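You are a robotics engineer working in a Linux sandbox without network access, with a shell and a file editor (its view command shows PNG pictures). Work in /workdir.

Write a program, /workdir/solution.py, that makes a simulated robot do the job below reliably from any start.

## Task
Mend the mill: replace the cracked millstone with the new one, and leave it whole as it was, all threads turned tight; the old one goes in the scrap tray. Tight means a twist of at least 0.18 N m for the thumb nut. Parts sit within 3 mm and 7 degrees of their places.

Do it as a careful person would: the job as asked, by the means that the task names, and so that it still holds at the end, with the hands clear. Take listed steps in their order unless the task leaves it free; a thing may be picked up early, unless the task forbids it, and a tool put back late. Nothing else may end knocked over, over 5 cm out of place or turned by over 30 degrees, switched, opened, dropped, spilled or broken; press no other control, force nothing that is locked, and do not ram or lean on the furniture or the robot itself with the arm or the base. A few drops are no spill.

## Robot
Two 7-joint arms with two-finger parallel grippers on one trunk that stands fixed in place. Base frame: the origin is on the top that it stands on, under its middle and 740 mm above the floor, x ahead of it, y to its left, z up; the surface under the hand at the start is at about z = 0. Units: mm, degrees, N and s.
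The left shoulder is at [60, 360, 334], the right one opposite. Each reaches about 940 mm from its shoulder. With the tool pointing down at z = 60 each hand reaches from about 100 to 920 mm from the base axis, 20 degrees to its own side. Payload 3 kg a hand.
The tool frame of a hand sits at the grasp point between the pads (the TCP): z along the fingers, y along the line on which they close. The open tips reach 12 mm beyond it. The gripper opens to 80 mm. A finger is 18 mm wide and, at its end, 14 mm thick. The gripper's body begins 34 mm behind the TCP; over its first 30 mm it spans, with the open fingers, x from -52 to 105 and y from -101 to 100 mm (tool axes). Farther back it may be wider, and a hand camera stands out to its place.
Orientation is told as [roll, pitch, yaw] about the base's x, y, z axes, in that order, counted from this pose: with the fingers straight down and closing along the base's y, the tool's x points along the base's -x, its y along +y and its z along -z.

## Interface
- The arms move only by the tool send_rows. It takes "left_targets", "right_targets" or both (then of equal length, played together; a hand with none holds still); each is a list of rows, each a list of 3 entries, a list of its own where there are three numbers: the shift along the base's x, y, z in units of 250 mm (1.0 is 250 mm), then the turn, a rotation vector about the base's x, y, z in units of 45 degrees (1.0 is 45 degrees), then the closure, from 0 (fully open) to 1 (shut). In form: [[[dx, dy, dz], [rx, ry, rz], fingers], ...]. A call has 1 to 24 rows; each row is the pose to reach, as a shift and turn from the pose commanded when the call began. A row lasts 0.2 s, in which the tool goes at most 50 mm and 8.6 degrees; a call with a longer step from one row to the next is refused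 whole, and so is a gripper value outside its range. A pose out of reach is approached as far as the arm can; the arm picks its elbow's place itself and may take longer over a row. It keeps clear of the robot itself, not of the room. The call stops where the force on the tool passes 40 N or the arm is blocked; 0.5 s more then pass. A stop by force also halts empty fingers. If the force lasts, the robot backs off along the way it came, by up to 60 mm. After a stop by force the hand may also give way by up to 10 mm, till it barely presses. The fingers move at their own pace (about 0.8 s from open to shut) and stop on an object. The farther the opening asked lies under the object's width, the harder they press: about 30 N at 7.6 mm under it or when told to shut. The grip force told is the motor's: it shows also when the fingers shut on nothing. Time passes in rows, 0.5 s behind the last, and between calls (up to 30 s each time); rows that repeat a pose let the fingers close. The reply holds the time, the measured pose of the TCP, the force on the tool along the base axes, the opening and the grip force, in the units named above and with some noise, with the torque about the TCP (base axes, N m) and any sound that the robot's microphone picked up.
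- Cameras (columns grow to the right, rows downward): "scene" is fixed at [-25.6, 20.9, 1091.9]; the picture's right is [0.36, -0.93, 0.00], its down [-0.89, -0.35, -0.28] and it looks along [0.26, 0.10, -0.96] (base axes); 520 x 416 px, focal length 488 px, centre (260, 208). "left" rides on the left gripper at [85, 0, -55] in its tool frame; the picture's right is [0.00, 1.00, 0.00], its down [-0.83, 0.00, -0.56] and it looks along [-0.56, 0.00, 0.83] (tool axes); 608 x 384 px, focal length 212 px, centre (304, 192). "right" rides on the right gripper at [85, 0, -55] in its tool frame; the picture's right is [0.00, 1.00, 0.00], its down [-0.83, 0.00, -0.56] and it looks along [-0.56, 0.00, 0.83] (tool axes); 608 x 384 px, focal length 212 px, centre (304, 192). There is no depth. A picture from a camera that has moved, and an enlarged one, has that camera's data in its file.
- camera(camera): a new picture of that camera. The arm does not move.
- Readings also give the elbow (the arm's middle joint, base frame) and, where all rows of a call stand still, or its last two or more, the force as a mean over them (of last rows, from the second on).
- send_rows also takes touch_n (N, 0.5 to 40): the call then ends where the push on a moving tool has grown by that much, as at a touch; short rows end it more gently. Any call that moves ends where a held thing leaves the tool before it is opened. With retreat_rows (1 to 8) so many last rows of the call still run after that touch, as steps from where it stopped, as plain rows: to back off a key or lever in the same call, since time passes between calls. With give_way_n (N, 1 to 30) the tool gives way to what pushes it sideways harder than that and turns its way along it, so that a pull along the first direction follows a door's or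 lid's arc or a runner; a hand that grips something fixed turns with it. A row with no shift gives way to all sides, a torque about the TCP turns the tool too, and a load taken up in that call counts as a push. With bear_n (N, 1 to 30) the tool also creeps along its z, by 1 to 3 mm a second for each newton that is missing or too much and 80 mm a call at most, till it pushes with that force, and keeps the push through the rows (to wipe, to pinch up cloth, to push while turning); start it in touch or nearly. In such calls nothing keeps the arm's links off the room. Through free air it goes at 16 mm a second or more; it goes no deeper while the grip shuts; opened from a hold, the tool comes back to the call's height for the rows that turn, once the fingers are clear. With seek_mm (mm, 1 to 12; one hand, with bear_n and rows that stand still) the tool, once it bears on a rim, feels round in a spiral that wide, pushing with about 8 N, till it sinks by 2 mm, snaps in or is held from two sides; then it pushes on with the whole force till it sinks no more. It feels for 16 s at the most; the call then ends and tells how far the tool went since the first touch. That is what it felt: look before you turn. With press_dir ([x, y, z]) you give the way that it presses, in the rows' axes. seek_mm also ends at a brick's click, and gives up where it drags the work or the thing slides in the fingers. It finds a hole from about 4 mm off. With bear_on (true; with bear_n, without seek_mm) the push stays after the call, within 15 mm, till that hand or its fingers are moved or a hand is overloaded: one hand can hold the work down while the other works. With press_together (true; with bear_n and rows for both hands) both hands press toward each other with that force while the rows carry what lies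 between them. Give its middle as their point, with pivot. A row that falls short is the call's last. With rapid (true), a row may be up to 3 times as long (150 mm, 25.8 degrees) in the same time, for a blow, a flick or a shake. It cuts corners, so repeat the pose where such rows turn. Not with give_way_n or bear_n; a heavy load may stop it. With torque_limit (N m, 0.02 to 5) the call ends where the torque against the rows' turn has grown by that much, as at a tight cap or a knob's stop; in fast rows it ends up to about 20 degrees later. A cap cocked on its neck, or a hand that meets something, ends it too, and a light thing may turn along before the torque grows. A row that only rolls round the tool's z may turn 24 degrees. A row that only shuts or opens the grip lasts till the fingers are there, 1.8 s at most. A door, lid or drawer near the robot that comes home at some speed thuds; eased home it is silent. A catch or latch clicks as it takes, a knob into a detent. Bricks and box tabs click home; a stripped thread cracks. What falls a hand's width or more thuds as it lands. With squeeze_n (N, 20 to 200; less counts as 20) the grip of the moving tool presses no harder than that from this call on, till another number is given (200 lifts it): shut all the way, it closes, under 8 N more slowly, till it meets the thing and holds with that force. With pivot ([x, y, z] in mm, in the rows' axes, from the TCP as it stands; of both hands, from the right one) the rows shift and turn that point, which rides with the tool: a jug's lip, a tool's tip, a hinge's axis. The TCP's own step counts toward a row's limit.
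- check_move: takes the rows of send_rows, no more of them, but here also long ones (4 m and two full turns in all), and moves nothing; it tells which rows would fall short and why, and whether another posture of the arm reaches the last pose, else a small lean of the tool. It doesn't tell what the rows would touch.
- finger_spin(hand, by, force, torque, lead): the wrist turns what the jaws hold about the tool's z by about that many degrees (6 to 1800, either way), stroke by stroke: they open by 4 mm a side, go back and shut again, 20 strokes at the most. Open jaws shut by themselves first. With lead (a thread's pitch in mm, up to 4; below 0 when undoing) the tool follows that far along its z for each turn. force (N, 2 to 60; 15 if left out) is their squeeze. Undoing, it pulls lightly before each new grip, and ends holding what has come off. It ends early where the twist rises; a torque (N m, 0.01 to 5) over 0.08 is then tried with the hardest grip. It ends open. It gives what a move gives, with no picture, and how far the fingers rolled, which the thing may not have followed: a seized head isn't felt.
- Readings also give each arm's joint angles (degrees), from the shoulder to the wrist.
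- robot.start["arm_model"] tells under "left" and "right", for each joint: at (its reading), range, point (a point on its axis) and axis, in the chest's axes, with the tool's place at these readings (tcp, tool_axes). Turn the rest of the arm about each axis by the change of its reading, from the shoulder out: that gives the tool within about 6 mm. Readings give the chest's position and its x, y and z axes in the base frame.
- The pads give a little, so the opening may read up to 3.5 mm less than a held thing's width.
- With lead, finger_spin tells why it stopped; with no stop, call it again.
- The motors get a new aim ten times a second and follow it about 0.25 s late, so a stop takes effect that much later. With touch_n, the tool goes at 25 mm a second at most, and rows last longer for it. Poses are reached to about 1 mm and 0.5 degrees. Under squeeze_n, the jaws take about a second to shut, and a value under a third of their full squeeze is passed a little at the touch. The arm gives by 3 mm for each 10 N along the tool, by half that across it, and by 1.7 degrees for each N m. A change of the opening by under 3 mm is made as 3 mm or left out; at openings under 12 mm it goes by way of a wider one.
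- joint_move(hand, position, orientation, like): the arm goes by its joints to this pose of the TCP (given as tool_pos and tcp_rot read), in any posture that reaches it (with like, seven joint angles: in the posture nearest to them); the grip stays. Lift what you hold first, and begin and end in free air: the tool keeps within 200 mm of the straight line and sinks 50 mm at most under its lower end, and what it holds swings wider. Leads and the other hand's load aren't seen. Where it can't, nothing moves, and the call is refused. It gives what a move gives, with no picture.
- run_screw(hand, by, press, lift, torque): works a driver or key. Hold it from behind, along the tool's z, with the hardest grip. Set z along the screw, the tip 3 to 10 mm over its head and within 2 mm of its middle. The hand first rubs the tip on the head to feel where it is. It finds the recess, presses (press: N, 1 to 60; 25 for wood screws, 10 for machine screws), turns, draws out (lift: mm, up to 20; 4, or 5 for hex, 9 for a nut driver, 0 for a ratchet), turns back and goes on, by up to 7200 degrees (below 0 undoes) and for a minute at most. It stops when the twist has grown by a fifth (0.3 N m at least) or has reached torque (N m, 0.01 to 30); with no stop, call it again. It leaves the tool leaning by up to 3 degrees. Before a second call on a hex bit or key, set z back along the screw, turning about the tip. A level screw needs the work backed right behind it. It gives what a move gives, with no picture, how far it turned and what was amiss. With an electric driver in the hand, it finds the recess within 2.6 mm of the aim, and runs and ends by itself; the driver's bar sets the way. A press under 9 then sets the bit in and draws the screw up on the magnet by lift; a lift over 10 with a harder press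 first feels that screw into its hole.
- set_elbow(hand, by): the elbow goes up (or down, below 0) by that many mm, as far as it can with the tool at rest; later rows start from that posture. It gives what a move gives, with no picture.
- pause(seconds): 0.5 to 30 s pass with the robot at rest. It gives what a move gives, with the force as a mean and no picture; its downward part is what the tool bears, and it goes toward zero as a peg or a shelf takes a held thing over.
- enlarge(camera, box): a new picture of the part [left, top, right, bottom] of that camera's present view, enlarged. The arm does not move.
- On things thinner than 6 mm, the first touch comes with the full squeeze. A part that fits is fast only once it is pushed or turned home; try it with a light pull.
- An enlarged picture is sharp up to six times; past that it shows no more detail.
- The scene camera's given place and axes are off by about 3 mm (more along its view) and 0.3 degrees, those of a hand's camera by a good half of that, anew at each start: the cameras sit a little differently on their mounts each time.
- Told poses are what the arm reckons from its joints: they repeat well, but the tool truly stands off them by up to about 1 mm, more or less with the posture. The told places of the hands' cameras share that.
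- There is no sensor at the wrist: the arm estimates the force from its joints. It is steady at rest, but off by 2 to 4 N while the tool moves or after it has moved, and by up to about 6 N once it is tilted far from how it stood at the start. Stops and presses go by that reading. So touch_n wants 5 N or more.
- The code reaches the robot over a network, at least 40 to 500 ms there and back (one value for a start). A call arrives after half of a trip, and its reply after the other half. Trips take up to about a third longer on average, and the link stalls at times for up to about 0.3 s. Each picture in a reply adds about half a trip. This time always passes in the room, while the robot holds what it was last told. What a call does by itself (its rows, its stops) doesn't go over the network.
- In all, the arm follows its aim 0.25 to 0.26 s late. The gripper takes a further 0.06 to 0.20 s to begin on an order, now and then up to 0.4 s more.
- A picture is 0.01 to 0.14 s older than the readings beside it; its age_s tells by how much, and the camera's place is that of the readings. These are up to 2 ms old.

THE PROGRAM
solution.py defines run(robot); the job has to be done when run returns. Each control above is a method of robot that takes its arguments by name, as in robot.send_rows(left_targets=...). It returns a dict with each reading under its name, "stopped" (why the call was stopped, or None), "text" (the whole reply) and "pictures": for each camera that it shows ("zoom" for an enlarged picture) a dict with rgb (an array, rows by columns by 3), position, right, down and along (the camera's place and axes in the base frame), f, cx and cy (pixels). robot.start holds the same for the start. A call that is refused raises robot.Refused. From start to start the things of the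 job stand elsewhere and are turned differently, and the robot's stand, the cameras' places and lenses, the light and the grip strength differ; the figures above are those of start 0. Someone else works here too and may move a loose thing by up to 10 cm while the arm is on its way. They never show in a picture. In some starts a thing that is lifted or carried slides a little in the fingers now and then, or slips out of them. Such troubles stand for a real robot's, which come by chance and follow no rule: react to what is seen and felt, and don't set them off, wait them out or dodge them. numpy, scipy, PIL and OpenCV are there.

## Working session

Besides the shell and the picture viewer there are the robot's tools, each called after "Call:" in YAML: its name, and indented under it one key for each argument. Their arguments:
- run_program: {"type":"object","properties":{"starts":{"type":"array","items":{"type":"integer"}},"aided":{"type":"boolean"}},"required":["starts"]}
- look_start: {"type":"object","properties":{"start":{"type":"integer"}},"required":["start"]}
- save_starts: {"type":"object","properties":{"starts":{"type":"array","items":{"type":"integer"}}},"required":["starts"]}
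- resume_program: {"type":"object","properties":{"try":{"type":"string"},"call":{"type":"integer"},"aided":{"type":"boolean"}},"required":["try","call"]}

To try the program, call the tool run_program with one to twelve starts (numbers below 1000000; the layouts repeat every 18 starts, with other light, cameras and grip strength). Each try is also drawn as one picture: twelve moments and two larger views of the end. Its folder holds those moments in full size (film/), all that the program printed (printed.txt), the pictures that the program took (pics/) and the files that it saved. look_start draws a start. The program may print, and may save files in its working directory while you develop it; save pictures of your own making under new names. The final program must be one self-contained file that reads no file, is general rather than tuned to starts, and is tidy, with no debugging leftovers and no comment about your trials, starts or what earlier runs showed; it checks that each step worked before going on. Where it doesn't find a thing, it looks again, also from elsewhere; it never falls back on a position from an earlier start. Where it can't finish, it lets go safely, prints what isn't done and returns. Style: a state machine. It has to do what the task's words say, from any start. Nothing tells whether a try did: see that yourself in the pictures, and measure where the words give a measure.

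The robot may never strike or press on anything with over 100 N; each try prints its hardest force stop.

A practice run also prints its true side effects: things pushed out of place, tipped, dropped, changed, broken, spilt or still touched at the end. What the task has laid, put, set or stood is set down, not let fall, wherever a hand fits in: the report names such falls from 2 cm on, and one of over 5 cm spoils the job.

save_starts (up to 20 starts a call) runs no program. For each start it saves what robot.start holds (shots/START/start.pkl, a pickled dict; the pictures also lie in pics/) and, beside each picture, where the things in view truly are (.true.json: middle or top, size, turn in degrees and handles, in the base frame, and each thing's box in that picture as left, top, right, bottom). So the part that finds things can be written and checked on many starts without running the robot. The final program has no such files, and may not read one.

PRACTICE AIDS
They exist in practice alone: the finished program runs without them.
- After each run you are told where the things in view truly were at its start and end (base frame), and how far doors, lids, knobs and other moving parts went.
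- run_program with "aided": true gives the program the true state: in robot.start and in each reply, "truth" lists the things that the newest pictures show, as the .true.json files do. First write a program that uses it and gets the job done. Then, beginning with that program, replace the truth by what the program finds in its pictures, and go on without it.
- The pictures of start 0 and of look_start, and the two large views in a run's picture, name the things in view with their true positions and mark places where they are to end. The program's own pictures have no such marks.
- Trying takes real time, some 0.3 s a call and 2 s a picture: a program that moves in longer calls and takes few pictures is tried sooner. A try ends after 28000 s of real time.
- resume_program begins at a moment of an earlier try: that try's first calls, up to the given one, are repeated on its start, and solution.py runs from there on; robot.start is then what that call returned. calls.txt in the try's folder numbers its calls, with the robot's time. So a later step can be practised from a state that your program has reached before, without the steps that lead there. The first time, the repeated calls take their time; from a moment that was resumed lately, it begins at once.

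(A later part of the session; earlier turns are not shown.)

```bash
cd /workdir; cat src/10_arm.py src/20_room.py
```

```text
# ---------------------------------------------------------------- The arm

class Arm:
    """One arm: its readings, its kinematics and its straight moves."""

    DOWN = np.diag([-1., 1., -1.])

    def __init__(self, robot, hand):
        self.robot, self.hand = robot, hand
        self.side = 1 if hand == 'right' else -1
        model, chest = robot.start['arm_model'][hand], np.array(robot.start['chest position'])
        self.rest, self.limits = np.array(model['at']), np.array(model['range'])
        self.pivots, self.axes = np.array(model['point']) + chest, np.array(model['axis'])
        self.axes /= length(self.axes)[:, None]
        self.rest_tcp = np.array(model['tcp']) + chest
        self.rest_axes = Rotation.from_matrix(np.array(model['tool_axes']).T).as_matrix()
        self.shoulder = self.pivots[0]
        self.opening = 80.
        self.held = self.grip = None
        self.read(robot.start)

    def read(self, reply, aim=None):
        """Take in a reply; the aim is kept as the commanded pose where the arm reached it."""
        self.stopped = reply['stopped'] or ''
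        self.width, self.elbow = reply[self.hand + '_width'], np.array(reply[self.hand + '_elbow'])
        position = np.array(reply[self.hand + '_tool_pos'])
        self.turned = Rotation.from_euler('xyz', reply[self.hand + '_tcp_rot'], degrees=True).as_matrix()
        wound = self.azimuth(position) - self.side * reply[self.hand + '_joint angles'][6]
        yaw = wound + wrap(bearing(self.turned[:, 1]) - 90 - wound)
        self.pose = at(position, position[2], yaw, np.degrees(np.arctan2(-self.turned[2, 0], self.turned[2, 2])))
        self.arrived = aim is not None and not self.stopped and self.near(aim)
        self.aim, self.aim_turned = (aim, rotation(aim)) if self.arrived else (self.pose, self.turned)

    def near(self, pose):
        miss = self.pose - pose
        return length(miss[:3]) < 3.5 and length(miss[3:]) < 2.5

    def holds(self):
        return bool(self.held) and self.width > self.grip.width - 4.5 and 'left the tool' not in self.stopped

    def azimuth(self, point):
        return bearing(point[..., :2] - self.shoulder[:2])

    def unwound(self, pose):
        """The pose with its yaw counted within the wrist's range, or None."""
        middle = self.azimuth(pose) + self.side * 45
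        off = wrap(pose[3] - middle)
        return at(pose, pose[2], middle + off, pose[4]) if abs(off) < 170 else None

    def rows(self, poses):
        rows, last = [], np.zeros(3)
        for pose in poses:
            turn = Rotation.from_matrix(rotation(pose) @ self.aim_turned.T).as_rotvec(degrees=True)
            if turn @ last < -90 ** 2 / 2:
                turn *= 1 - 360 / length(turn)
            rows.append([((pose[:3] - self.aim[:3]) / 250).tolist(), (turn / 45).tolist(), 1 - self.opening / 80])
            last = turn
        return {self.hand + '_targets': rows}

    def send(self, poses, **options):
        self.read(self.robot.send_rows(**self.rows(poses), **options), poses[-1])
        if self.held and not self.holds():
            raise Trouble(f'the {self.held} slipped out of the fingers')
        return self.arrived

    def move(self, *waypoints, step=45, turn=8, **options):
        """Go through the waypoints; False where a stop came first or the arm fell short."""
        poses = between(self.aim, waypoints, step, turn)
        return all(self.send(part, **options) for part in np.array_split(poses, (len(poses) + 23) // 24))

    def go(self, *waypoints, **options):
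        """Go through free air, and take out what a touch has left between aim and pose."""
        self.move(*waypoints, **options)
        if not self.stopped and 1.2 < length((self.pose - waypoints[-1])[:3]) < 12:
            self.aim, self.aim_turned = self.pose, self.turned
            self.move(waypoints[-1])
        if not (self.arrived and self.near(waypoints[-1])):
            raise Trouble(f'the {self.hand} hand did not get through: {self.stopped or "it fell short"}')

    def feel(self, *waypoints, force=7):
        """Creep through the waypoints; True where the hand touched something."""
        return not self.move(*waypoints, step=4, turn=4, touch_n=force)

    def jaws(self, opening):
        self.opening = float(np.clip(opening, 0, 80))
        self.send([self.aim])

    def release(self):
        self.held = self.grip = None
        self.jaws(self.width + 14)

    def raise_elbow(self):
        self.read(self.robot.set_elbow(hand=self.hand, by=100), self.aim)

    def can_follow(self, waypoints):
        try:
            reply = self.robot.check_move(**self.rows(between(self.aim, waypoints, 400, 45)))
        except self.robot.Refused:
            return False
        return not any('fall short' in key for key in reply)

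    def forward(self, joints):
        """TCP, tool axes and the joints' points and axes, for many postures at once."""
        turned, shift = np.tile(np.eye(3), (len(joints), 1, 1)), np.zeros((len(joints), 3))
        points, axes = [], []
        for pivot, axis, angle in zip(self.pivots, self.axes, np.radians(joints - self.rest).T):
            points.append(turned @ pivot + shift)
            axes.append(turned @ axis)
            k, angle = np.cross(np.eye(3), axis), angle[:, None, None]
            turned = turned @ (np.eye(3) + np.sin(angle) * k + (1 - np.cos(angle)) * k @ k)
            shift = points[-1] - turned @ pivot
        return turned @ self.rest_tcp + shift, turned @ self.rest_axes, np.stack(points, 1), np.stack(axes, 1)

    def postures(self, poses):
        """For each pose: how many degrees the joints have to spare, their angles and their points."""
        azimuth = self.azimuth(poses)
        joints = np.tile([0., 15, 10, 120, 0, 70, 0], (len(poses), 1))
        joints[:, 0], joints[:, 6] = self.side * azimuth - 10, self.side * (azimuth - poses[:, 3])
        low, high = self.limits.T
        for k in range(45):
            tcp, tool, points, axes = self.forward(joints)
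            twist = Rotation.from_matrix(rotation(poses) @ self.DOWN @ tool.swapaxes(1, 2)).as_rotvec()
            miss = np.concatenate([(poses[:, :3] - tcp) / 300, twist], 1)[..., None]
            jacobian = np.concatenate([np.cross(axes, tcp[:, None] - points) / 300, axes], 2).swapaxes(1, 2)
            inverse = jacobian.swapaxes(1, 2) @ np.linalg.inv(jacobian @ jacobian.swapaxes(1, 2) + 2e-3 * np.eye(6))
            centring = -0.3 * (k < 35) * ((2 * joints - low - high) / (high - low))[..., None] ** 5
            change = (inverse @ (miss - jacobian @ centring) + centring)[..., 0]
            change /= np.maximum(1, np.abs(change).max(1, keepdims=True) / 0.4)
            joints = np.clip(joints + np.degrees(change), low + 1, high - 1)
        spare = np.minimum(np.minimum(joints - low, high - joints).min(1), joints[:, 3] - 28)
        spare[length(miss[..., 0]) > 0.005] = -1
        return spare, joints, points


def hand_on(point, yaw, tilt):
    """The pose of a hand whose pads have a point between their middles, as far as the table allows."""
    point = place([(0, 0, 4)], at(point, point[2], yaw, tilt))[0]
    return at(point, max(point[2], LOWEST - (tilt == 0)), yaw, tilt)


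def finger_spheres(opening):
    """Spheres (x, y, z, radius) that cover fingers and palm, in the frame of the hand's pose."""
    fingers = [(0, side * (opening / 2 + out), z, radius) for side in (-1, 1)
               for out, z, radius in ((8, -5, 10), (8, 3, 10), (11, 13, 11), (15, 24, 13), (19, 36, 14))]
    return np.array(fingers + [(0, y, 52, 19) for y in np.linspace(-85, 85, 11)])


def hand_spheres(opening):
    """The same for the whole hand, with its camera and the wrist."""
    body = [(0, y, 82, 28) for y in np.linspace(-76, 76, 6)]
    rest = [(37, 0, 61, 22), (-93, 0, 66, 25), (-55, 0, 82, 16), (0, 0, 135, 48), (0, 0, 180, 50), (0, 0, 225, 50)]
    return np.vstack([finger_spheres(opening), body, rest])


def load_spheres(name, grip):
    """Points on a held part, as spheres without a radius."""
    part = at((0, 0), tilt=grip.least_lean, spin=grip.spin)
    return np.pad(local(place(SHAPES[name].hull, part), grip.hand_pose(part)), ((0, 0), (0, 1)))


# ---------------------------------------------------------------- What stands where

# poses: from a pose in free air to the pose of the work; spheres: the hand and its load.
Option = namedtuple('Option', 'cost poses spheres grip')


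class Room:
    """The poses of the things, and how much room a hand has among them."""

    ARM_BASE = Shape(40, drum(DULL, 88, 0, 400))
    POLE = Shape(40, drum(BLACK, 62, 0, 70, x=-10), drum(BLACK, 45, 0, 1100, x=-10))

    def __init__(self, arms):
        self.fixtures = [(self.ARM_BASE, at(arm.shoulder)) for arm in arms] + [(self.POLE, np.zeros(6))]
        self.table, self.poses = None, {}
        self.crank_turn = 0.
        self.handled = set()    # the parts that may have fallen over

    def inside(self, points):
        """How far the points lie within the table's outline, beyond which there may be a wall."""
        if self.table is None:
            return np.full(points.shape[:-1], 1e3)
        return np.min(TABLE_HALF - np.abs(local(points, self.table)[..., :2]), -1)

    def before_wall(self, points):
        """How far the points lie from the table's far edge, where the wall stands."""
        return TABLE_HALF[1] + np.sign(local(np.zeros(3), self.table)[1]) * local(points, self.table)[..., 1]

    def seat(self, name, turn=0.):
        """The pose of a part on the mill, with crank and runner turned as they were found there."""
        mill = self.poses[MILL]
        return at(mill, PARTS[name].seat, heading(mill) + self.crank_turn * (name in (CRANK, RUNNER)) + turn)

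    def threaded(self, pose):
        return MILL in self.poses and apart(pose, self.poses[MILL]) < 12 and 55 < pose[2] < SPINDLE_TOP and abs(pose[4]) < 45

    def stack(self):
        """The parts that the spindle runs through, from the bottom up."""
        names = [name for name, pose in self.poses.items() if name in PARTS and self.threaded(pose)]
        return sorted(names, key=lambda name: self.poses[name][2])

    def seated(self, name):
        pose, seat = self.poses[name], self.seat(name)
        askew = name in (CRANK, RUNNER) and abs(wrap(heading(pose) - heading(seat), PARTS[name].period)) > 5
        return apart(pose, seat) < 4 and -5 < pose[2] - seat[2] < 5 + THREAD * (name == NUT) and upright(pose) and not askew

    def built(self):
        """How many parts of the mended mill are in their places."""
        return len(list(itertools.takewhile(lambda names: names[0] == names[1] and self.seated(names[0]), zip(self.stack(), ORDER))))

    def strays(self):
        """The parts that lie on the mill without being threaded on it."""
        return [name for name, pose in self.poses.items() if name in PARTS and name not in self.stack()
                and apart(pose, self.poses[MILL]) < 110 and SHAPES[name].centre(pose)[2] > 45]

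    def scrapped(self, bounds=(50, 35, 17)):
        """Whether the old stone's middle lies within bounds from the middle of the tray's underside."""
        if OLD not in self.poses or TRAY not in self.poses:
            return False
        return np.all(np.abs(local(SHAPES[OLD].centre(self.poses[OLD]), self.poses[TRAY])) < bounds)

    def move_mill(self, pose):
        for name in self.stack():
            self.poses[name] = self.poses[name] + at(pose - self.poses[MILL])
        self.poses[MILL] = pose

    def distance(self, points, skip=(), reach=90):
        """From each point to the nearest thing; exact where that is within reach."""
        things = [(PAN if name == MILL and SPINDLE in skip else SHAPES[name], pose)
                  for name, pose in self.poses.items() if name not in skip]
        nearest = np.full(points.shape[:-1], 1e3)
        for shape, pose in things + self.fixtures:
            gap = length(points - shape.centre(pose)) - shape.radius
            close = gap < reach
            if close.any():
                gap[close] = shape.distance(local(points[close], pose))
            nearest = np.minimum(nearest, gap)
        return nearest

    def possible(self, name, pose):
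        """Whether a part at this pose would rest on something, and not be sunk in it."""
        bulk, hull = place(SHAPES[name].bulk[::5], pose), place(SHAPES[name].hull, pose)
        borne = self.threaded(pose) or min(hull[:, 2].min(), self.distance(hull, [name], 10).min()) < 6
        return borne and self.before_wall(hull).min() > -5 and np.mean(self.distance(bulk, [name, SPINDLE], 0) < -2) < 0.04

    def relief(self, skip=()):
        """A function that tells how high the low things reach at any points of the table."""
        heights, cell = np.zeros((600, 600)), 4

        def index(points):
            return tuple(np.moveaxis(np.clip(points[..., :2] / cell + 300.5, 0, 599).astype(int), -1, 0))

        for name, pose in self.poses.items():
            if name not in (LEAFLET, *skip):
                points = place(SHAPES[name].bulk, pose)
                np.maximum.at(heights, index(points), points[:, 2])
        return lambda points: heights[index(points)]

    def clearance(self, poses, spheres, skip=()):
        """For each pose, the gap between the spheres and all else; fingers and load may near the table and pass its edge."""
        points, radii = place(spheres[:, :3], poses), spheres[:, 3]
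        body = (spheres[:, 2] > 30) & (radii > 0)
        gaps = [self.distance(points, skip), self.inside(points) + np.where(body, 8, 25), np.where(body, points[..., 2], 1e3)]
        return (np.min(gaps, 0) - radii).min(-1)

    def elbow_room(self, joints, points):
        """The mm that the elbow has to spare from the wall; it may swing out, the more so with the wrist folded."""
        return self.before_wall(points[:, 3]) - 180 - 3 * np.clip(20 - joints[:, 5], 0, 25)

    def ease(self, arm, poses, skip=()):
        """For each pose, the least of what the joints, the forearm and the elbow have to spare."""
        spare, joints, points = arm.postures(poses)
        forearm = points[:, None, 5] + np.linspace(0, 0.5, 3)[:, None] * (points[:, None, 3] - points[:, None, 5])
        free = np.minimum(self.distance(forearm, skip), self.inside(forearm) + 10).min(1) - 62
        return np.min([spare, free, self.elbow_room(joints, points) / 2], 0)

    def ease_of_taking(self, arm, name, hands):
        """For each row of poses of the open hand, the clearance and ease of the best one."""
        hands = hands - at((0, 0), yaw=360 * np.round((hands[..., 3] - arm.azimuth(hands) - 45) / 360))
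        ease = self.ease(arm, hands.reshape(-1, 6), [name]).reshape(hands.shape[:2])
        return np.minimum(self.clearance(hands, hand_spheres(80), [name]), ease).max(1)

    def rank(self, arm, options, skip=(), least=2):
        """The options that are clear and within the arm's reach, the best first."""
        clear = []
        for option in options:
            first = arm.unwound(option.poses[0])
            if first is not None:
                poses = np.array(option.poses) + first - option.poses[0]
                free = self.clearance(between(poses[0], poses, 25, 15), option.spheres, skip).min()
                if free > least:
                    cost = option.cost + 3 * max(0, 22 - free) + 0.05 * abs(first[3] - arm.aim[3])
                    clear.append(option._replace(cost=cost, poses=poses))
        clear = sorted(clear, key=lambda option: option.cost)[:300]
        if not clear:
            return []
        ease = self.ease(arm, np.array([option.poses[k] for option in clear for k in (0, -1)]), skip).reshape(-1, 2).min(1)
        costs = [option.cost for option in clear] + 2.5 * np.maximum(0, 25 - ease) + 10 * np.maximum(0, 7 - ease)
        return [clear[k]._replace(cost=costs[k]) for k in np.argsort(costs) if ease[k] > max(0, least - 2)]

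    def routes(self, arm, goal):
        """Clear ways from where the hand is to the goal: the lowest straight one, then some detours."""
        spheres = hand_spheres(max(arm.opening, arm.width))
        if arm.held:
            spheres = np.vstack([spheres, load_spheres(arm.held, arm.grip)])
        start = arm.aim
        needed = min(22, self.clearance(np.array([start, goal]), spheres).min() - 2)
        roomy = [self.poses[MILL]] if MILL in self.poses else []
        for via in [None] + roomy + [shifted(at(arm.shoulder, yaw=50 * arm.side), 420)]:
            for height in sorted((0, start[2], goal[2], 100, 130, 160, 200, 240, 290, 340, 400)):
                way = [at(pose, max(pose[2], height), *pose[3:]) for pose in (start, goal)] + [goal]
                if via is not None:
                    way.insert(1, at(via, *(way[0] + way[1])[2:] / 2))
                poses = between(start, way, 15, 6)
                if self.clearance(poses, spheres).min() >= needed:
                    elbow_room = self.elbow_room(*arm.postures(np.vstack([start, poses[::3]]))[1:])
                    if elbow_room.min() >= min(0, elbow_room[0] - 10):
                        yield way
                        break
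```

```bash
cd /workdir; cat src/25_sight.py
```

```text
# ---------------------------------------------------------------- Sight

# What a camera can see of a thing, in the thing's own frame: points on its edges with the
# way that these run, and points on its faces with their colours.
Marks = namedtuple('Marks', 'points runs faces colours')
Found = namedtuple('Found', 'pose score')


def best_of(finds):
    return max(finds, key=lambda found: found.score)


def around(guess):
    return lambda offset: shifted(guess, *offset.T)


def rays(points, eye):
    """Points along the lines of sight from each point to the eye."""
    far = length(eye - points)[:, None]
    return points[:, None] + (eye - points)[:, None] * np.minimum(np.geomspace(1, 300, 45) / far, 0.8)[..., None]


class View:
    """A picture from a hand's camera, with the maps that shapes are matched against."""

    def __init__(self, picture, arm, mount):
        self.told = np.array(picture['position']), np.array([picture[axis] for axis in ('right', 'down', 'along')])
        self.f, self.centre = picture['f'], np.array([picture['cx'], picture['cy']]) - 0.5
        self.turned = arm.turned
        self.load = arm.held and (arm.held, arm.grip.part_pose(arm.pose))
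        self.remount(mount)
        red, green, blue = np.moveaxis(np.log(picture['rgb'].astype(np.float32) + 8), -1, 0)
        self.tone = np.dstack([(red + green + blue) / 3, red - green, green - blue])
        self.likeness = self.sort_colours()
        self.open = self.beside_fingers(arm)
        self.contrasts = {}

    def remount(self, mount):
        """Correct the camera's place by a shift and a turn, given in the frame of the hand's pose."""
        self.position = self.told[0] + self.turned @ mount[:3]
        self.axes = Rotation.from_rotvec(self.turned @ mount[3:], degrees=True).apply(self.told[1])

    def sort_colours(self):
        """How much each pixel is like each colour, going by how it differs from wood as bright as it."""
        light, warm, yellow = np.moveaxis(cv2.GaussianBlur(self.tone, (0, 0), 0.8), -1, 0)
        redder = warm - 0.33 * yellow - 0.06
        yellower = yellow + 0.5 * (np.maximum(light, 4.2) - 4.85) - 0.42
        wood = ramp(np.abs(yellower), 0.22, 0.12) * ramp(np.abs(redder), 0.1, 0.06)
        green, pale = ramp(redder, -0.08, -0.2), ramp(yellower, -0.06, -0.2)
        return np.array([wood, green, ramp(yellower, 0.06, 0.25), pale * (1 - green) * ramp(redder, 0.03, -0.02),
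                         pale * (1 - green) * ramp(light, 4.6, 4.1), pale * ramp(redder, -0.03, 0.02),
                         ramp(redder, 0.06, 0.15), 1 - wood])

    def beside_fingers(self, arm):
        """The mask of the pixels that the hand leaves free."""
        mask = np.zeros(self.tone.shape[:2], np.uint8)
        mask[3:-3, 3:-3] = 1
        around = rotation(at((0, 0), 0, *grid(range(0, 360, 30), range(15, 180, 30)).T))[..., 2]
        for *centre, radius in finger_spheres(arm.width):
            ball = self.project(place(centre + radius * around, arm.pose))
            cv2.fillConvexPoly(mask, cv2.convexHull(ball.astype(np.int32)), 0)
        return mask

    def project(self, points):
        seen = (points - self.position) @ self.axes.T
        return self.centre + self.f * seen[..., :2] / np.maximum(seen[..., 2:], 1)

    def scale(self, point):
        """Pixels to the mm at a point."""
        return self.f / max(20, (point - self.position) @ self.axes[2])

    def index(self, pixels):
        column, row = np.moveaxis(np.clip(pixels + 0.5, 0, np.array(self.open.shape[::-1]) - 1).astype(int), -1, 0)
        return row, column

    def shows(self, points):
        return self.open[self.index(self.project(points))] > 0

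    def like(self, colours, points):
        """How much the picture is of these colours at the points."""
        return self.likeness[(colours - WOOD, *self.index(self.project(points)))]

    def busy(self, points):
        """Whether the picture shows something other than wood close to the points."""
        wood = ndimage.minimum_filter(self.likeness[0], 2 * int(20 * self.f / self.position[2]) + 1)
        return self.shows(points) & (wood[self.index(self.project(points))] < 0.4)

    def project_edges(self, marks, poses):
        """Where the edges lie in the picture, and their normals there."""
        pixels = self.project(place(marks.points, poses))
        run = self.project(place(marks.points + 0.1 * marks.runs, poses)) - pixels
        return pixels, run[..., ::-1] * (1, -1) / (length(run)[..., None] + 1e-9)

    def contrast(self, blur, pixels, normals):
        """The squared colour contrast across and along edges with these normals."""
        blur = 1.3 ** np.clip(round(np.log(blur) / np.log(1.3)), 0, 10)
        if blur not in self.contrasts:
            image = cv2.GaussianBlur(self.tone * np.float32([1, 2, 1.5]), (0, 0), blur) * np.float32(2.5 * blur)
            gy, gx = np.gradient(image, axis=(0, 1))
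            self.contrasts[blur] = np.dstack([(gx * gx).sum(-1), (gx * gy).sum(-1), (gy * gy).sum(-1)])
        xx, xy, yy = np.moveaxis(cv2.remap(self.contrasts[blur], pixels.astype(np.float32), None, cv2.INTER_LINEAR), -1, 0)
        nx, ny = np.moveaxis(normals, -1, 0)
        across = xx * nx * nx + 2 * xy * nx * ny + yy * ny * ny
        return across, xx + yy - across

    def evidence(self, marks, poses, tolerance):
        """For each pose: how many edge and face marks the picture bears out, and how many it shows."""
        pixels, normals = self.project_edges(marks, poses)
        across, along = self.contrast(tolerance * self.scale(poses[:, :3].mean(0)), pixels, normals)
        edges, spots = self.open[self.index(pixels)], self.index(self.project(place(marks.faces, poses)))
        faces = self.open[spots]
        return np.array([(edges * (across - along) / (across + along + 0.04)).sum(1), edges.sum(1),
                         (faces * self.likeness[(marks.colours - WOOD, *spots)]).sum(1), faces.sum(1)])


def rate(sightings, poses, tolerance):
    """How well the pictures agree with each pose: near 0 for chance, up to 1."""
    scores = []
    for some in np.array_split(poses, len(poses) // 2000 + 1):
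        edges, edge_count, faces, face_count = sum(view.evidence(marks, some, tolerance) for view, marks in sightings)
        doubt = 15 + 0.05 * sum(len(marks.points) for _, marks in sightings)
        scores.append(edges / (edge_count + doubt) * (0.5 + 0.5 * faces / (face_count + 2)))
    return np.concatenate(scores)


def snap(sightings, unpack, start, slack, reaches):
    """Draw the edges of a shape onto those of the pictures.

    unpack turns the figures that are sought into a pose; slack is how far each of them is
    likely to be from 0; reaches are the mm within which edges are sought, round by round.
    """
    figures, steps = np.array(start, float), np.linspace(-1, 1, 31)
    for reach in reaches:
        pose, matches = unpack(figures), []
        for view, marks in sightings:
            pixels, normals = view.project_edges(marks, pose)
            scale = view.scale(place(marks.points, pose).mean(0))
            trials = pixels[:, None] + max(reach * scale, 2) * steps[:, None] * normals[:, None]
            across, along = view.contrast(reach * scale / 5, trials, normals[:, None])
            strength = np.sqrt(np.maximum(across - along, 0))
            best = np.arange(len(pixels)), np.argmax(strength * (1 - 0.5 * steps ** 2), 1)
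            weights = strength[best] / (strength[best] + 0.25) * (np.abs(steps[best[1]]) < 1) / max(0.2 * reach * scale, 0.4)
            matches.append((view, marks.points, trials[best], normals * weights[:, None]))

        def misses(trial):
            pose = unpack(trial)
            gaps = np.concatenate([np.sum((view.project(place(points, pose)) - targets) * normals, 1)
                                   for view, points, targets, normals in matches])
            return np.append(np.sign(gaps) * np.sqrt(np.log1p(gaps ** 2)), 2 * trial / slack)

        figures = optimize.least_squares(misses, figures, max_nfev=8, x_scale=slack).x
    return figures


class Matcher:
    """Fits the shapes of the things to views."""

    def __init__(self, room):
        self.room = room

    def marks(self, name, pose, eye, shown=lambda lines: True):
        """The marks that the thing does not hide from the eye itself, and that pass the test shown."""
        shape = SHAPES[name]

        def visible(points, notes):
            lines = rays(place(points, pose), eye)
            keep = (shape.distance(local(lines, pose)).min(1) > -0.15) & shown(lines)
            return points[keep], notes[keep]

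        return Marks(*visible(*shape.edges(local(eye, pose))), *visible(shape.faces, shape.colours))

    def outline(self, name, pose):
        """The marks that a thing shows from above."""
        return self.marks(name, pose, pose[:3] + (0, 0, 2e3))

    def sightings(self, name, views, pose):
        """For each view that shows the thing, the marks that nothing else hides."""
        def shown(lines):
            clear = self.room.distance(lines, [name], 8) - np.minimum(8, length(lines - lines[:, :1]) / 25)
            if view.load and view.load[0] != name:
                clear = np.minimum(clear, SHAPES[view.load[0]].distance(local(lines, view.load[1])) - 2)
            return (clear.min(1) > -0.5) & view.shows(lines[:, 0])

        found = []
        for view in views:
            marks = self.marks(name, pose, view.position, shown)
            if len(marks.points) > 8:
                found.append((view, marks))
        return found

    def doubted(self, name, view, found):
        """A find, marked down for edges of known things that it ought to hide, and that the view shows away from its own."""
        shape, against = SHAPES[name], 0
        own = view.project(place(self.marks(name, found.pose, view.position).points, found.pose))
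        for other, pose in self.room.poses.items():
            if other != name and apart(pose, found.pose) < SHAPES[other].radius + 150:
                for _, marks in self.sightings(other, [view], pose):
                    points = place(marks.points, pose)
                    hidden = shape.distance(local(rays(points, view.position), found.pose)).min(1) < 1
                    hidden &= length(view.project(points)[:, None] - own).min(1) > 2 * view.scale(found.pose[:3])
                    if hidden.any():
                        marks = marks._replace(points=marks.points[hidden], runs=marks.runs[hidden])
                        against += max(0, view.evidence(marks, pose[None], 1)[0, 0]) * SHAPES[other].spacing / shape.spacing
        return found._replace(score=found.score - against / (15 + len(self.outline(name, found.pose).points)))

    def spin(self, name, views, pose, tolerance):
        """How far a thing that is mostly round is spun from the pose, going by its other edges."""
        marks, half = self.outline(name, pose), (PARTS[name].period if name in PARTS else 360) / 2
        keyed = np.abs(np.sum(marks.points * marks.runs, 1)) > 0.15 * length(marks.points[:, :2])
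        keyed &= np.abs(marks.runs[:, 2]) < 0.1
        if not keyed.any():
            return 0
        marks, spins = marks._replace(points=marks.points[keyed], runs=marks.runs[keyed]), np.arange(-half, half, 3)
        return spins[np.argmax(rate([(view, marks) for view in views], shifted(pose, spin=spins), tolerance))]

    def by_feed_holes(self, views, pose):
        """The runner's pose, spun by as many quarter turns as its feed holes clearly call for."""
        def shown(lines):
            return SHAPES[RUNNER].distance(local(lines, pose)).min(1) > 0

        poses, support = shifted(pose, spin=np.arange(0, 360, 90)), np.array([6., 0, 0, 0])
        for view, k in itertools.product(views, range(4)):
            marks = self.marks(FEED_HOLES, poses[k], view.position, shown)
            if len(marks.points):
                support[k] += view.evidence(marks, shifted(poses[k], *grid(*[(-0.7, 0, 0.7)] * 2).T), 0.5)[0].max()
        return poses[np.argmax(support)]

    def track(self, name, views, unpack, offsets, slack, step):
        """Choose among offsets, which unpack turns into poses, and draw the best onto the edges."""
        offset = np.zeros(6)
        for reaches in ((), (1.5 * step, step), (0.7 * step, 0.5 * step)):
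            if reaches and slack[5] >= 45:
                offset[5] += self.spin(name, views, unpack(offset), 0.4 * reaches[0])
            sightings = self.sightings(name, views, unpack(offset))
            if not sightings:
                return Found(unpack(offset), 0)
            if reaches:
                offset = snap(sightings, unpack, offset, np.maximum(slack, 0.01), reaches)
            else:
                offset += offsets[np.argmax(rate(sightings, unpack(offsets), 0.6 * step))]
        return Found(unpack(offset), rate(sightings, unpack(offset)[None], 0.25 * step)[0])

    def settle(self, name, views, guess):
        """Track a thing that lies about where and how it is thought to."""
        step, tilted = SHAPES[name].spacing / 2 + 0.5, not upright(guess)
        propped = tilted
        if name in PARTS and not tilted and not self.room.threaded(guess) and guess[[2, 4]].any():
            guess = at(guess, guess[2], heading(guess))
            laid = SHAPES[name].laid_on(self.room.relief([name, *self.room.stack()]), guess[None])
            guess, propped = (laid[0], False) if len(laid) else (guess, guess[2] > 1)
        shifts, rises, leans = step * np.arange(-5, 6), [0], np.arange(-1, 2) * 8 if tilted else [0]
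        turns = np.arange(-4, 5) * min(4, 500 / SHAPES[name].radius) if tilted or name not in ROUND else np.zeros(1)
        spin = 60 if name in SQUARED else 10 * tilted * (name == CRANK)
        slack = [20, 20, 3 * propped, 20 * turns.any(), 6 * tilted, spin]
        if self.room.threaded(guess) and not tilted:
            step, shifts, rises = 1.5, (-1.5, 0, 1.5), np.arange(-9, 9.1, 1.5)
            slack = [1, 1, 6, slack[3], 2 * (name == CRANK), spin]
        pose, score = self.track(name, views, around(guess), grid(shifts, shifts, rises, turns, leans, [0]), slack, step)
        if name == RUNNER and upright(pose):
            pose = self.by_feed_holes(views, pose)
        return Found(pose, score if name not in PARTS or self.room.possible(name, pose) else score / 2)

    def vetted(self, name, views, found):
        """A find, marked down where much of a part is out of view, or where its telltale colour is lacking."""
        pose, score = found
        if name in PARTS:
            score *= ramp(np.any([view.shows(place(SHAPES[name].hull, pose)) for view in views], 0).mean(), 0.1, 0.8)
        if name in TELLTALES:
            colour = TELLTALES[name]
            shares = [share for view, marks in self.sightings(name, views, pose)
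                      for share in view.like(colour, place(marks.faces[marks.colours == colour], pose))]
            score *= 1 if sum(shares) > 0.15 * len(shares) + 1 else 0.4
        return Found(pose, score)

    def in_fingers(self, name, views, grip, hand):
        """Track a held part, which may have slid or swung between the pads."""
        def unpack(offset):
            return Grip(*np.add(grip, offset).T).part_pose(hand)

        shifts, leans = np.arange(-10, 10.1, 1.25), np.arange(-24, 25, 4)
        return self.track(name, views, unpack, grid(shifts, [0], shifts, [0], leans, [0]), [2, 0.5, 6, 3, 3, 0], 1.25)

    def sweep(self, name, views, groups, count=5, turn=45):
        """Try groups of poses, each of one tilt and spin, and settle the likeliest that differ in place or by a turn."""
        shape, scores, best = SHAPES[name], [], []
        groups = [poses for poses in groups if len(poses)]
        if not groups:
            return []
        for poses in groups:
            marks = Marks(*(part[::len(part) // 60 + 1] for part in self.outline(name, poses[0])))
            scores.append(rate([(view, marks) for view in views], poses, shape.spacing / 2 + 1))
        poses, scores = np.vstack(groups), np.concatenate(scores)
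        centres = shape.centre(poses)
        while len(best) < count and scores.max() > 0:
            k = np.argmax(scores)
            scores[(apart(centres, centres[k]) < min(shape.radius / 2, 45)) & (np.abs(wrap(poses - poses[k])[:, 3:]).max(1) < turn)] = 0
            best.append(self.vetted(name, views, self.settle(name, views, poses[k])))
        return sorted(best, key=lambda found: -found.score)

    def spots(self, name, views, middle=None, reach=np.inf):
        """The places within reach of a middle that lie open to the views, with something other than bare table there."""
        room, step = self.room, SHAPES[name].spacing + 2
        spots = at(grid(np.arange(-60, 900, step), np.arange(-800, 800, step)), 15)[:, :3]
        spots = spots[(room.inside(spots) > -15) & (middle is None or apart(spots, middle) < reach)]
        tops, wanted = spots + room.relief()(spots)[:, None] * (0, 0, 1), np.zeros(len(spots), bool)
        for view in views:
            busy = view.busy(tops) & ~wanted
            wanted[busy] = room.distance(rays(tops[busy], view.position)[:, 20::2], reach=0).min(1) > 0
        return spots[wanted]

    def lying(self, name, spots, stances, relief=None):
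        """For each stance, the poses in which the thing may rest at the spots: on a relief, or else on the table."""
        shape = SHAPES[name]
        for tilt, spin in stances:
            yaws = np.arange(0, 180 if name == TRAY else 360, np.clip(1000 / shape.radius, 5, 20))
            group = []
            for yaw in [0] if name in ROUND and tilt % 180 == 0 else yaws:
                poses = shape.resting(shape.centred(at((0, 0), 0, yaw, tilt, spin))) + at(spots)
                group.append(shape.laid_on(relief, poses) if relief else poses)
            yield np.vstack(group)

    def ways_to_lie(self, name, spots):
        """Rounds of groups of poses: on the spindle, on the table and, for a part that may have fallen, on or by other things."""
        room, gaps = self.room, self.room.distance(spots)
        if name not in room.handled:
            return [self.hanging(name), self.lying(name, spots[gaps > 8], [(0, 0)])]
        stances, near = [(0, 0), *PARTS[name].fallen], gaps < SHAPES[name].radius
        by_things = spots[(near | (room.relief()(spots) > 0)) & (apart(spots, room.poses[MILL]) > 15)]
        return [self.hanging(name), self.lying(name, spots[~near], stances),
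                self.lying(name, by_things, [*stances, *PARTS[name].leaning], room.relief())]

    def identify(self, name, view, guess):
        """Tell from a close view how a thing lies that seems to be at about a pose."""
        shape, finds = SHAPES[name], [self.vetted(name, [view], self.settle(name, [view], guess))]
        if name in self.room.handled:
            spots = self.spots(name, [view], shape.centre(guess), 0.7 * shape.radius)
            finds += self.sweep(name, [view], itertools.chain(*self.ways_to_lie(name, spots)), 20, 25)[:4]
        return best_of(self.doubted(name, view, found) for found in finds)

    def hanging(self, name):
        """Groups of poses in which a part may sit or hang on the spindle, above what is there."""
        if name not in PARTS or any(PARTS[other].seat >= PARTS[name].seat for other in self.room.stack()):
            return
        heights = np.arange(PARTS[name].seat - 1, SPINDLE_TOP - 2, 3)
        for tilt in (0,) if name in (NUT, RUNNER) else (0, 12, 22):
            yaws = range(0, 360, 6) if name == CRANK else range(0, 360, 30) if tilt else [0]
            yield at(self.room.poses[MILL]) + grid((-2, 0, 2), (-2, 0, 2), heights, yaws, [tilt], [0])

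    def table(self, views):
        """The pose of the table, by its edges; it takes clear evidence to put its middle far from the mill."""
        marks, found = Marks(*(part[::4] for part in self.outline(TABLE, np.zeros(6)))), []
        for shifts in (np.arange(-60, 61, 20), np.arange(-480, 481, 30)):
            poses = [at(self.room.poses[MILL][:2] + grid(shifts, shifts), yaw=yaw) for yaw in range(0, 180, 3)]
            support = [sum(view.evidence(marks, some, 15)[0] for view in views) for some in poses]
            found.append(self.settle(TABLE, views, np.vstack(poses)[np.argmax(support)]))
        near, far = found
        return far if far.score > near.score + 0.12 else near

    def pushed_mill(self, views):
        """The pose of the mill, which may have been shifted and turned a good way."""
        pose = self.settle(MILL, views, self.room.poses[MILL]).pose
        poses = shifted(pose, turn=np.arange(-30, 31, 2))
        return poses[np.argmax(rate(self.sightings(MILL, views, pose), poses, 1.5))]

    def calibrate(self, views):
        """Fit the mill's pose and the mount of the camera to close views from several sides."""
        mill, sightings = self.room.poses[MILL], []
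        for name in [MILL] + [name for name in self.room.stack() if name != CRANK]:
            pose = self.room.poses[name]
            for view, marks in self.sightings(name, views, pose):
                points, ahead = (local(place(points, pose), mill) for points in (marks.points, marks.points + marks.runs))
                sightings.append((view, marks._replace(points=points, runs=ahead - points)))

        def unpack(figures):
            for view in views:
                view.remount(figures[3:])
            return mill + at(figures, yaw=figures[2])

        figures = snap(sightings, unpack, np.zeros(9), np.array([10, 10, 10, 2, 2, 2, 0.2, 0.2, 0.2]), (4, 3, 2, 1.5, 1, 1))
        return unpack(figures), figures[3:]


class Eye:
    """The camera on one hand."""

    PLAUSIBLE, SURE, PLAIN = 0.15, 0.27, 0.42
    ASPECT = 608 / 384

    def __init__(self, robot, arm, matcher):
        self.robot, self.arm, self.matcher = robot, arm, matcher
        self.mount = np.zeros(6)
        self.whole = self.taken_at = None

    def picture(self):
        hand = self.arm.hand
        self.whole, self.taken_at = View(self.robot.camera(camera=hand)['pictures'][hand], self.arm, self.mount), self.arm.pose
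        return self.whole

    def zoom(self, name, pose, margin=18):
        """An enlarged picture of a thing; the box is aimed by way of the last whole picture."""
        points = place(local(place(SHAPES[name].hull, pose), self.arm.pose), self.taken_at)
        size, pixels = np.array(self.whole.open.shape[::-1]), self.whole.project(points)
        low, high = np.clip([pixels.min(0), pixels.max(0)], 0, size)
        half = np.max((high - low) / 2 / (self.ASPECT, 1)) + margin * self.whole.scale(points.mean(0))
        half = np.clip(half, size[1] / 12, size[1] / 2) * np.array([self.ASPECT, 1])
        middle = np.clip((low + high) / 2, half, size - half)
        box = [int(round(side)) for side in (*(middle - half), *(middle + half))]
        return View(self.robot.enlarge(camera=self.arm.hand, box=box)['pictures']['zoom'], self.arm, self.mount)

    def check(self, name, guess):
        """Look closely at a thing that is thought to lie about so."""
        view = self.zoom(name, guess)
        return self.matcher.doubted(name, view, self.matcher.settle(name, [view], guess))

    def check_grip(self):
        """The grip as the camera shows it, or None where the part is not where it should be."""
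        name, grip, hand = self.arm.held, self.arm.grip, self.arm.pose
        found = self.matcher.in_fingers(name, [self.zoom(name, grip.part_pose(hand), 10)], grip, hand)
        if found.score < self.SURE:
            return None
        seen = Grip.of(hand, found.pose, grip.width)
        return seen._replace(aside=0, spin=grip.spin + wrap(seen.spin - grip.spin) * (name != RUNNER))

    def hunt(self, name, views, middle=None, reach=np.inf):
        """Seek a thing in whole views, and look closely at the likeliest places."""
        matcher, shape, best, seen = self.matcher, SHAPES[name], Found(middle, 0), []
        handled = name in matcher.room.handled
        for groups in matcher.ways_to_lie(name, matcher.spots(name, views, middle, reach)):
            for pose, score in matcher.sweep(name, views, groups, 6, 360 if handled else 45)[:3]:
                if score > self.PLAUSIBLE and not any(length(shape.centre(pose) - centre) < shape.radius / 2 for centre in seen):
                    seen += [shape.centre(pose)] * handled
                    best = best_of([best, matcher.identify(name, self.zoom(name, pose, 18 + handled * shape.radius / 3), pose)])
                if best.score > self.PLAIN:
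                    return best
        return best

    def find(self, name, pose):
        """Where a thing that lay at this pose is at rest, by two pictures that agree; or None."""
        misses, enough = 0, self.PLAIN
        for _ in range(8):
            found = self.check(name, pose)
            if found.score < enough:
                other, enough = self.hunt(name, [self.picture()], pose, 150), self.SURE
                if other.score > found.score + 0.04 * (found.score > self.SURE):
                    found = other
            if found.score < self.SURE:
                misses += 1
                if misses == 2:
                    break
            elif agree(name, found.pose, pose):
                return found.pose
            else:
                pose = found.pose
        return None


def agree(name, one, other):
    """Whether two poses put a thing in the same place."""
    ends = [(0, 0, 0), (0, 0, 20), (82 * (name == CRANK), 0, 0)]
    turned = name in SQUARED and upright(one) and abs(wrap(heading(one) - heading(other), 90)) > 6
    return np.all(np.abs(place(ends, one) - place(ends, other)) < (2.5, 2.5, 6)) and not turned
```

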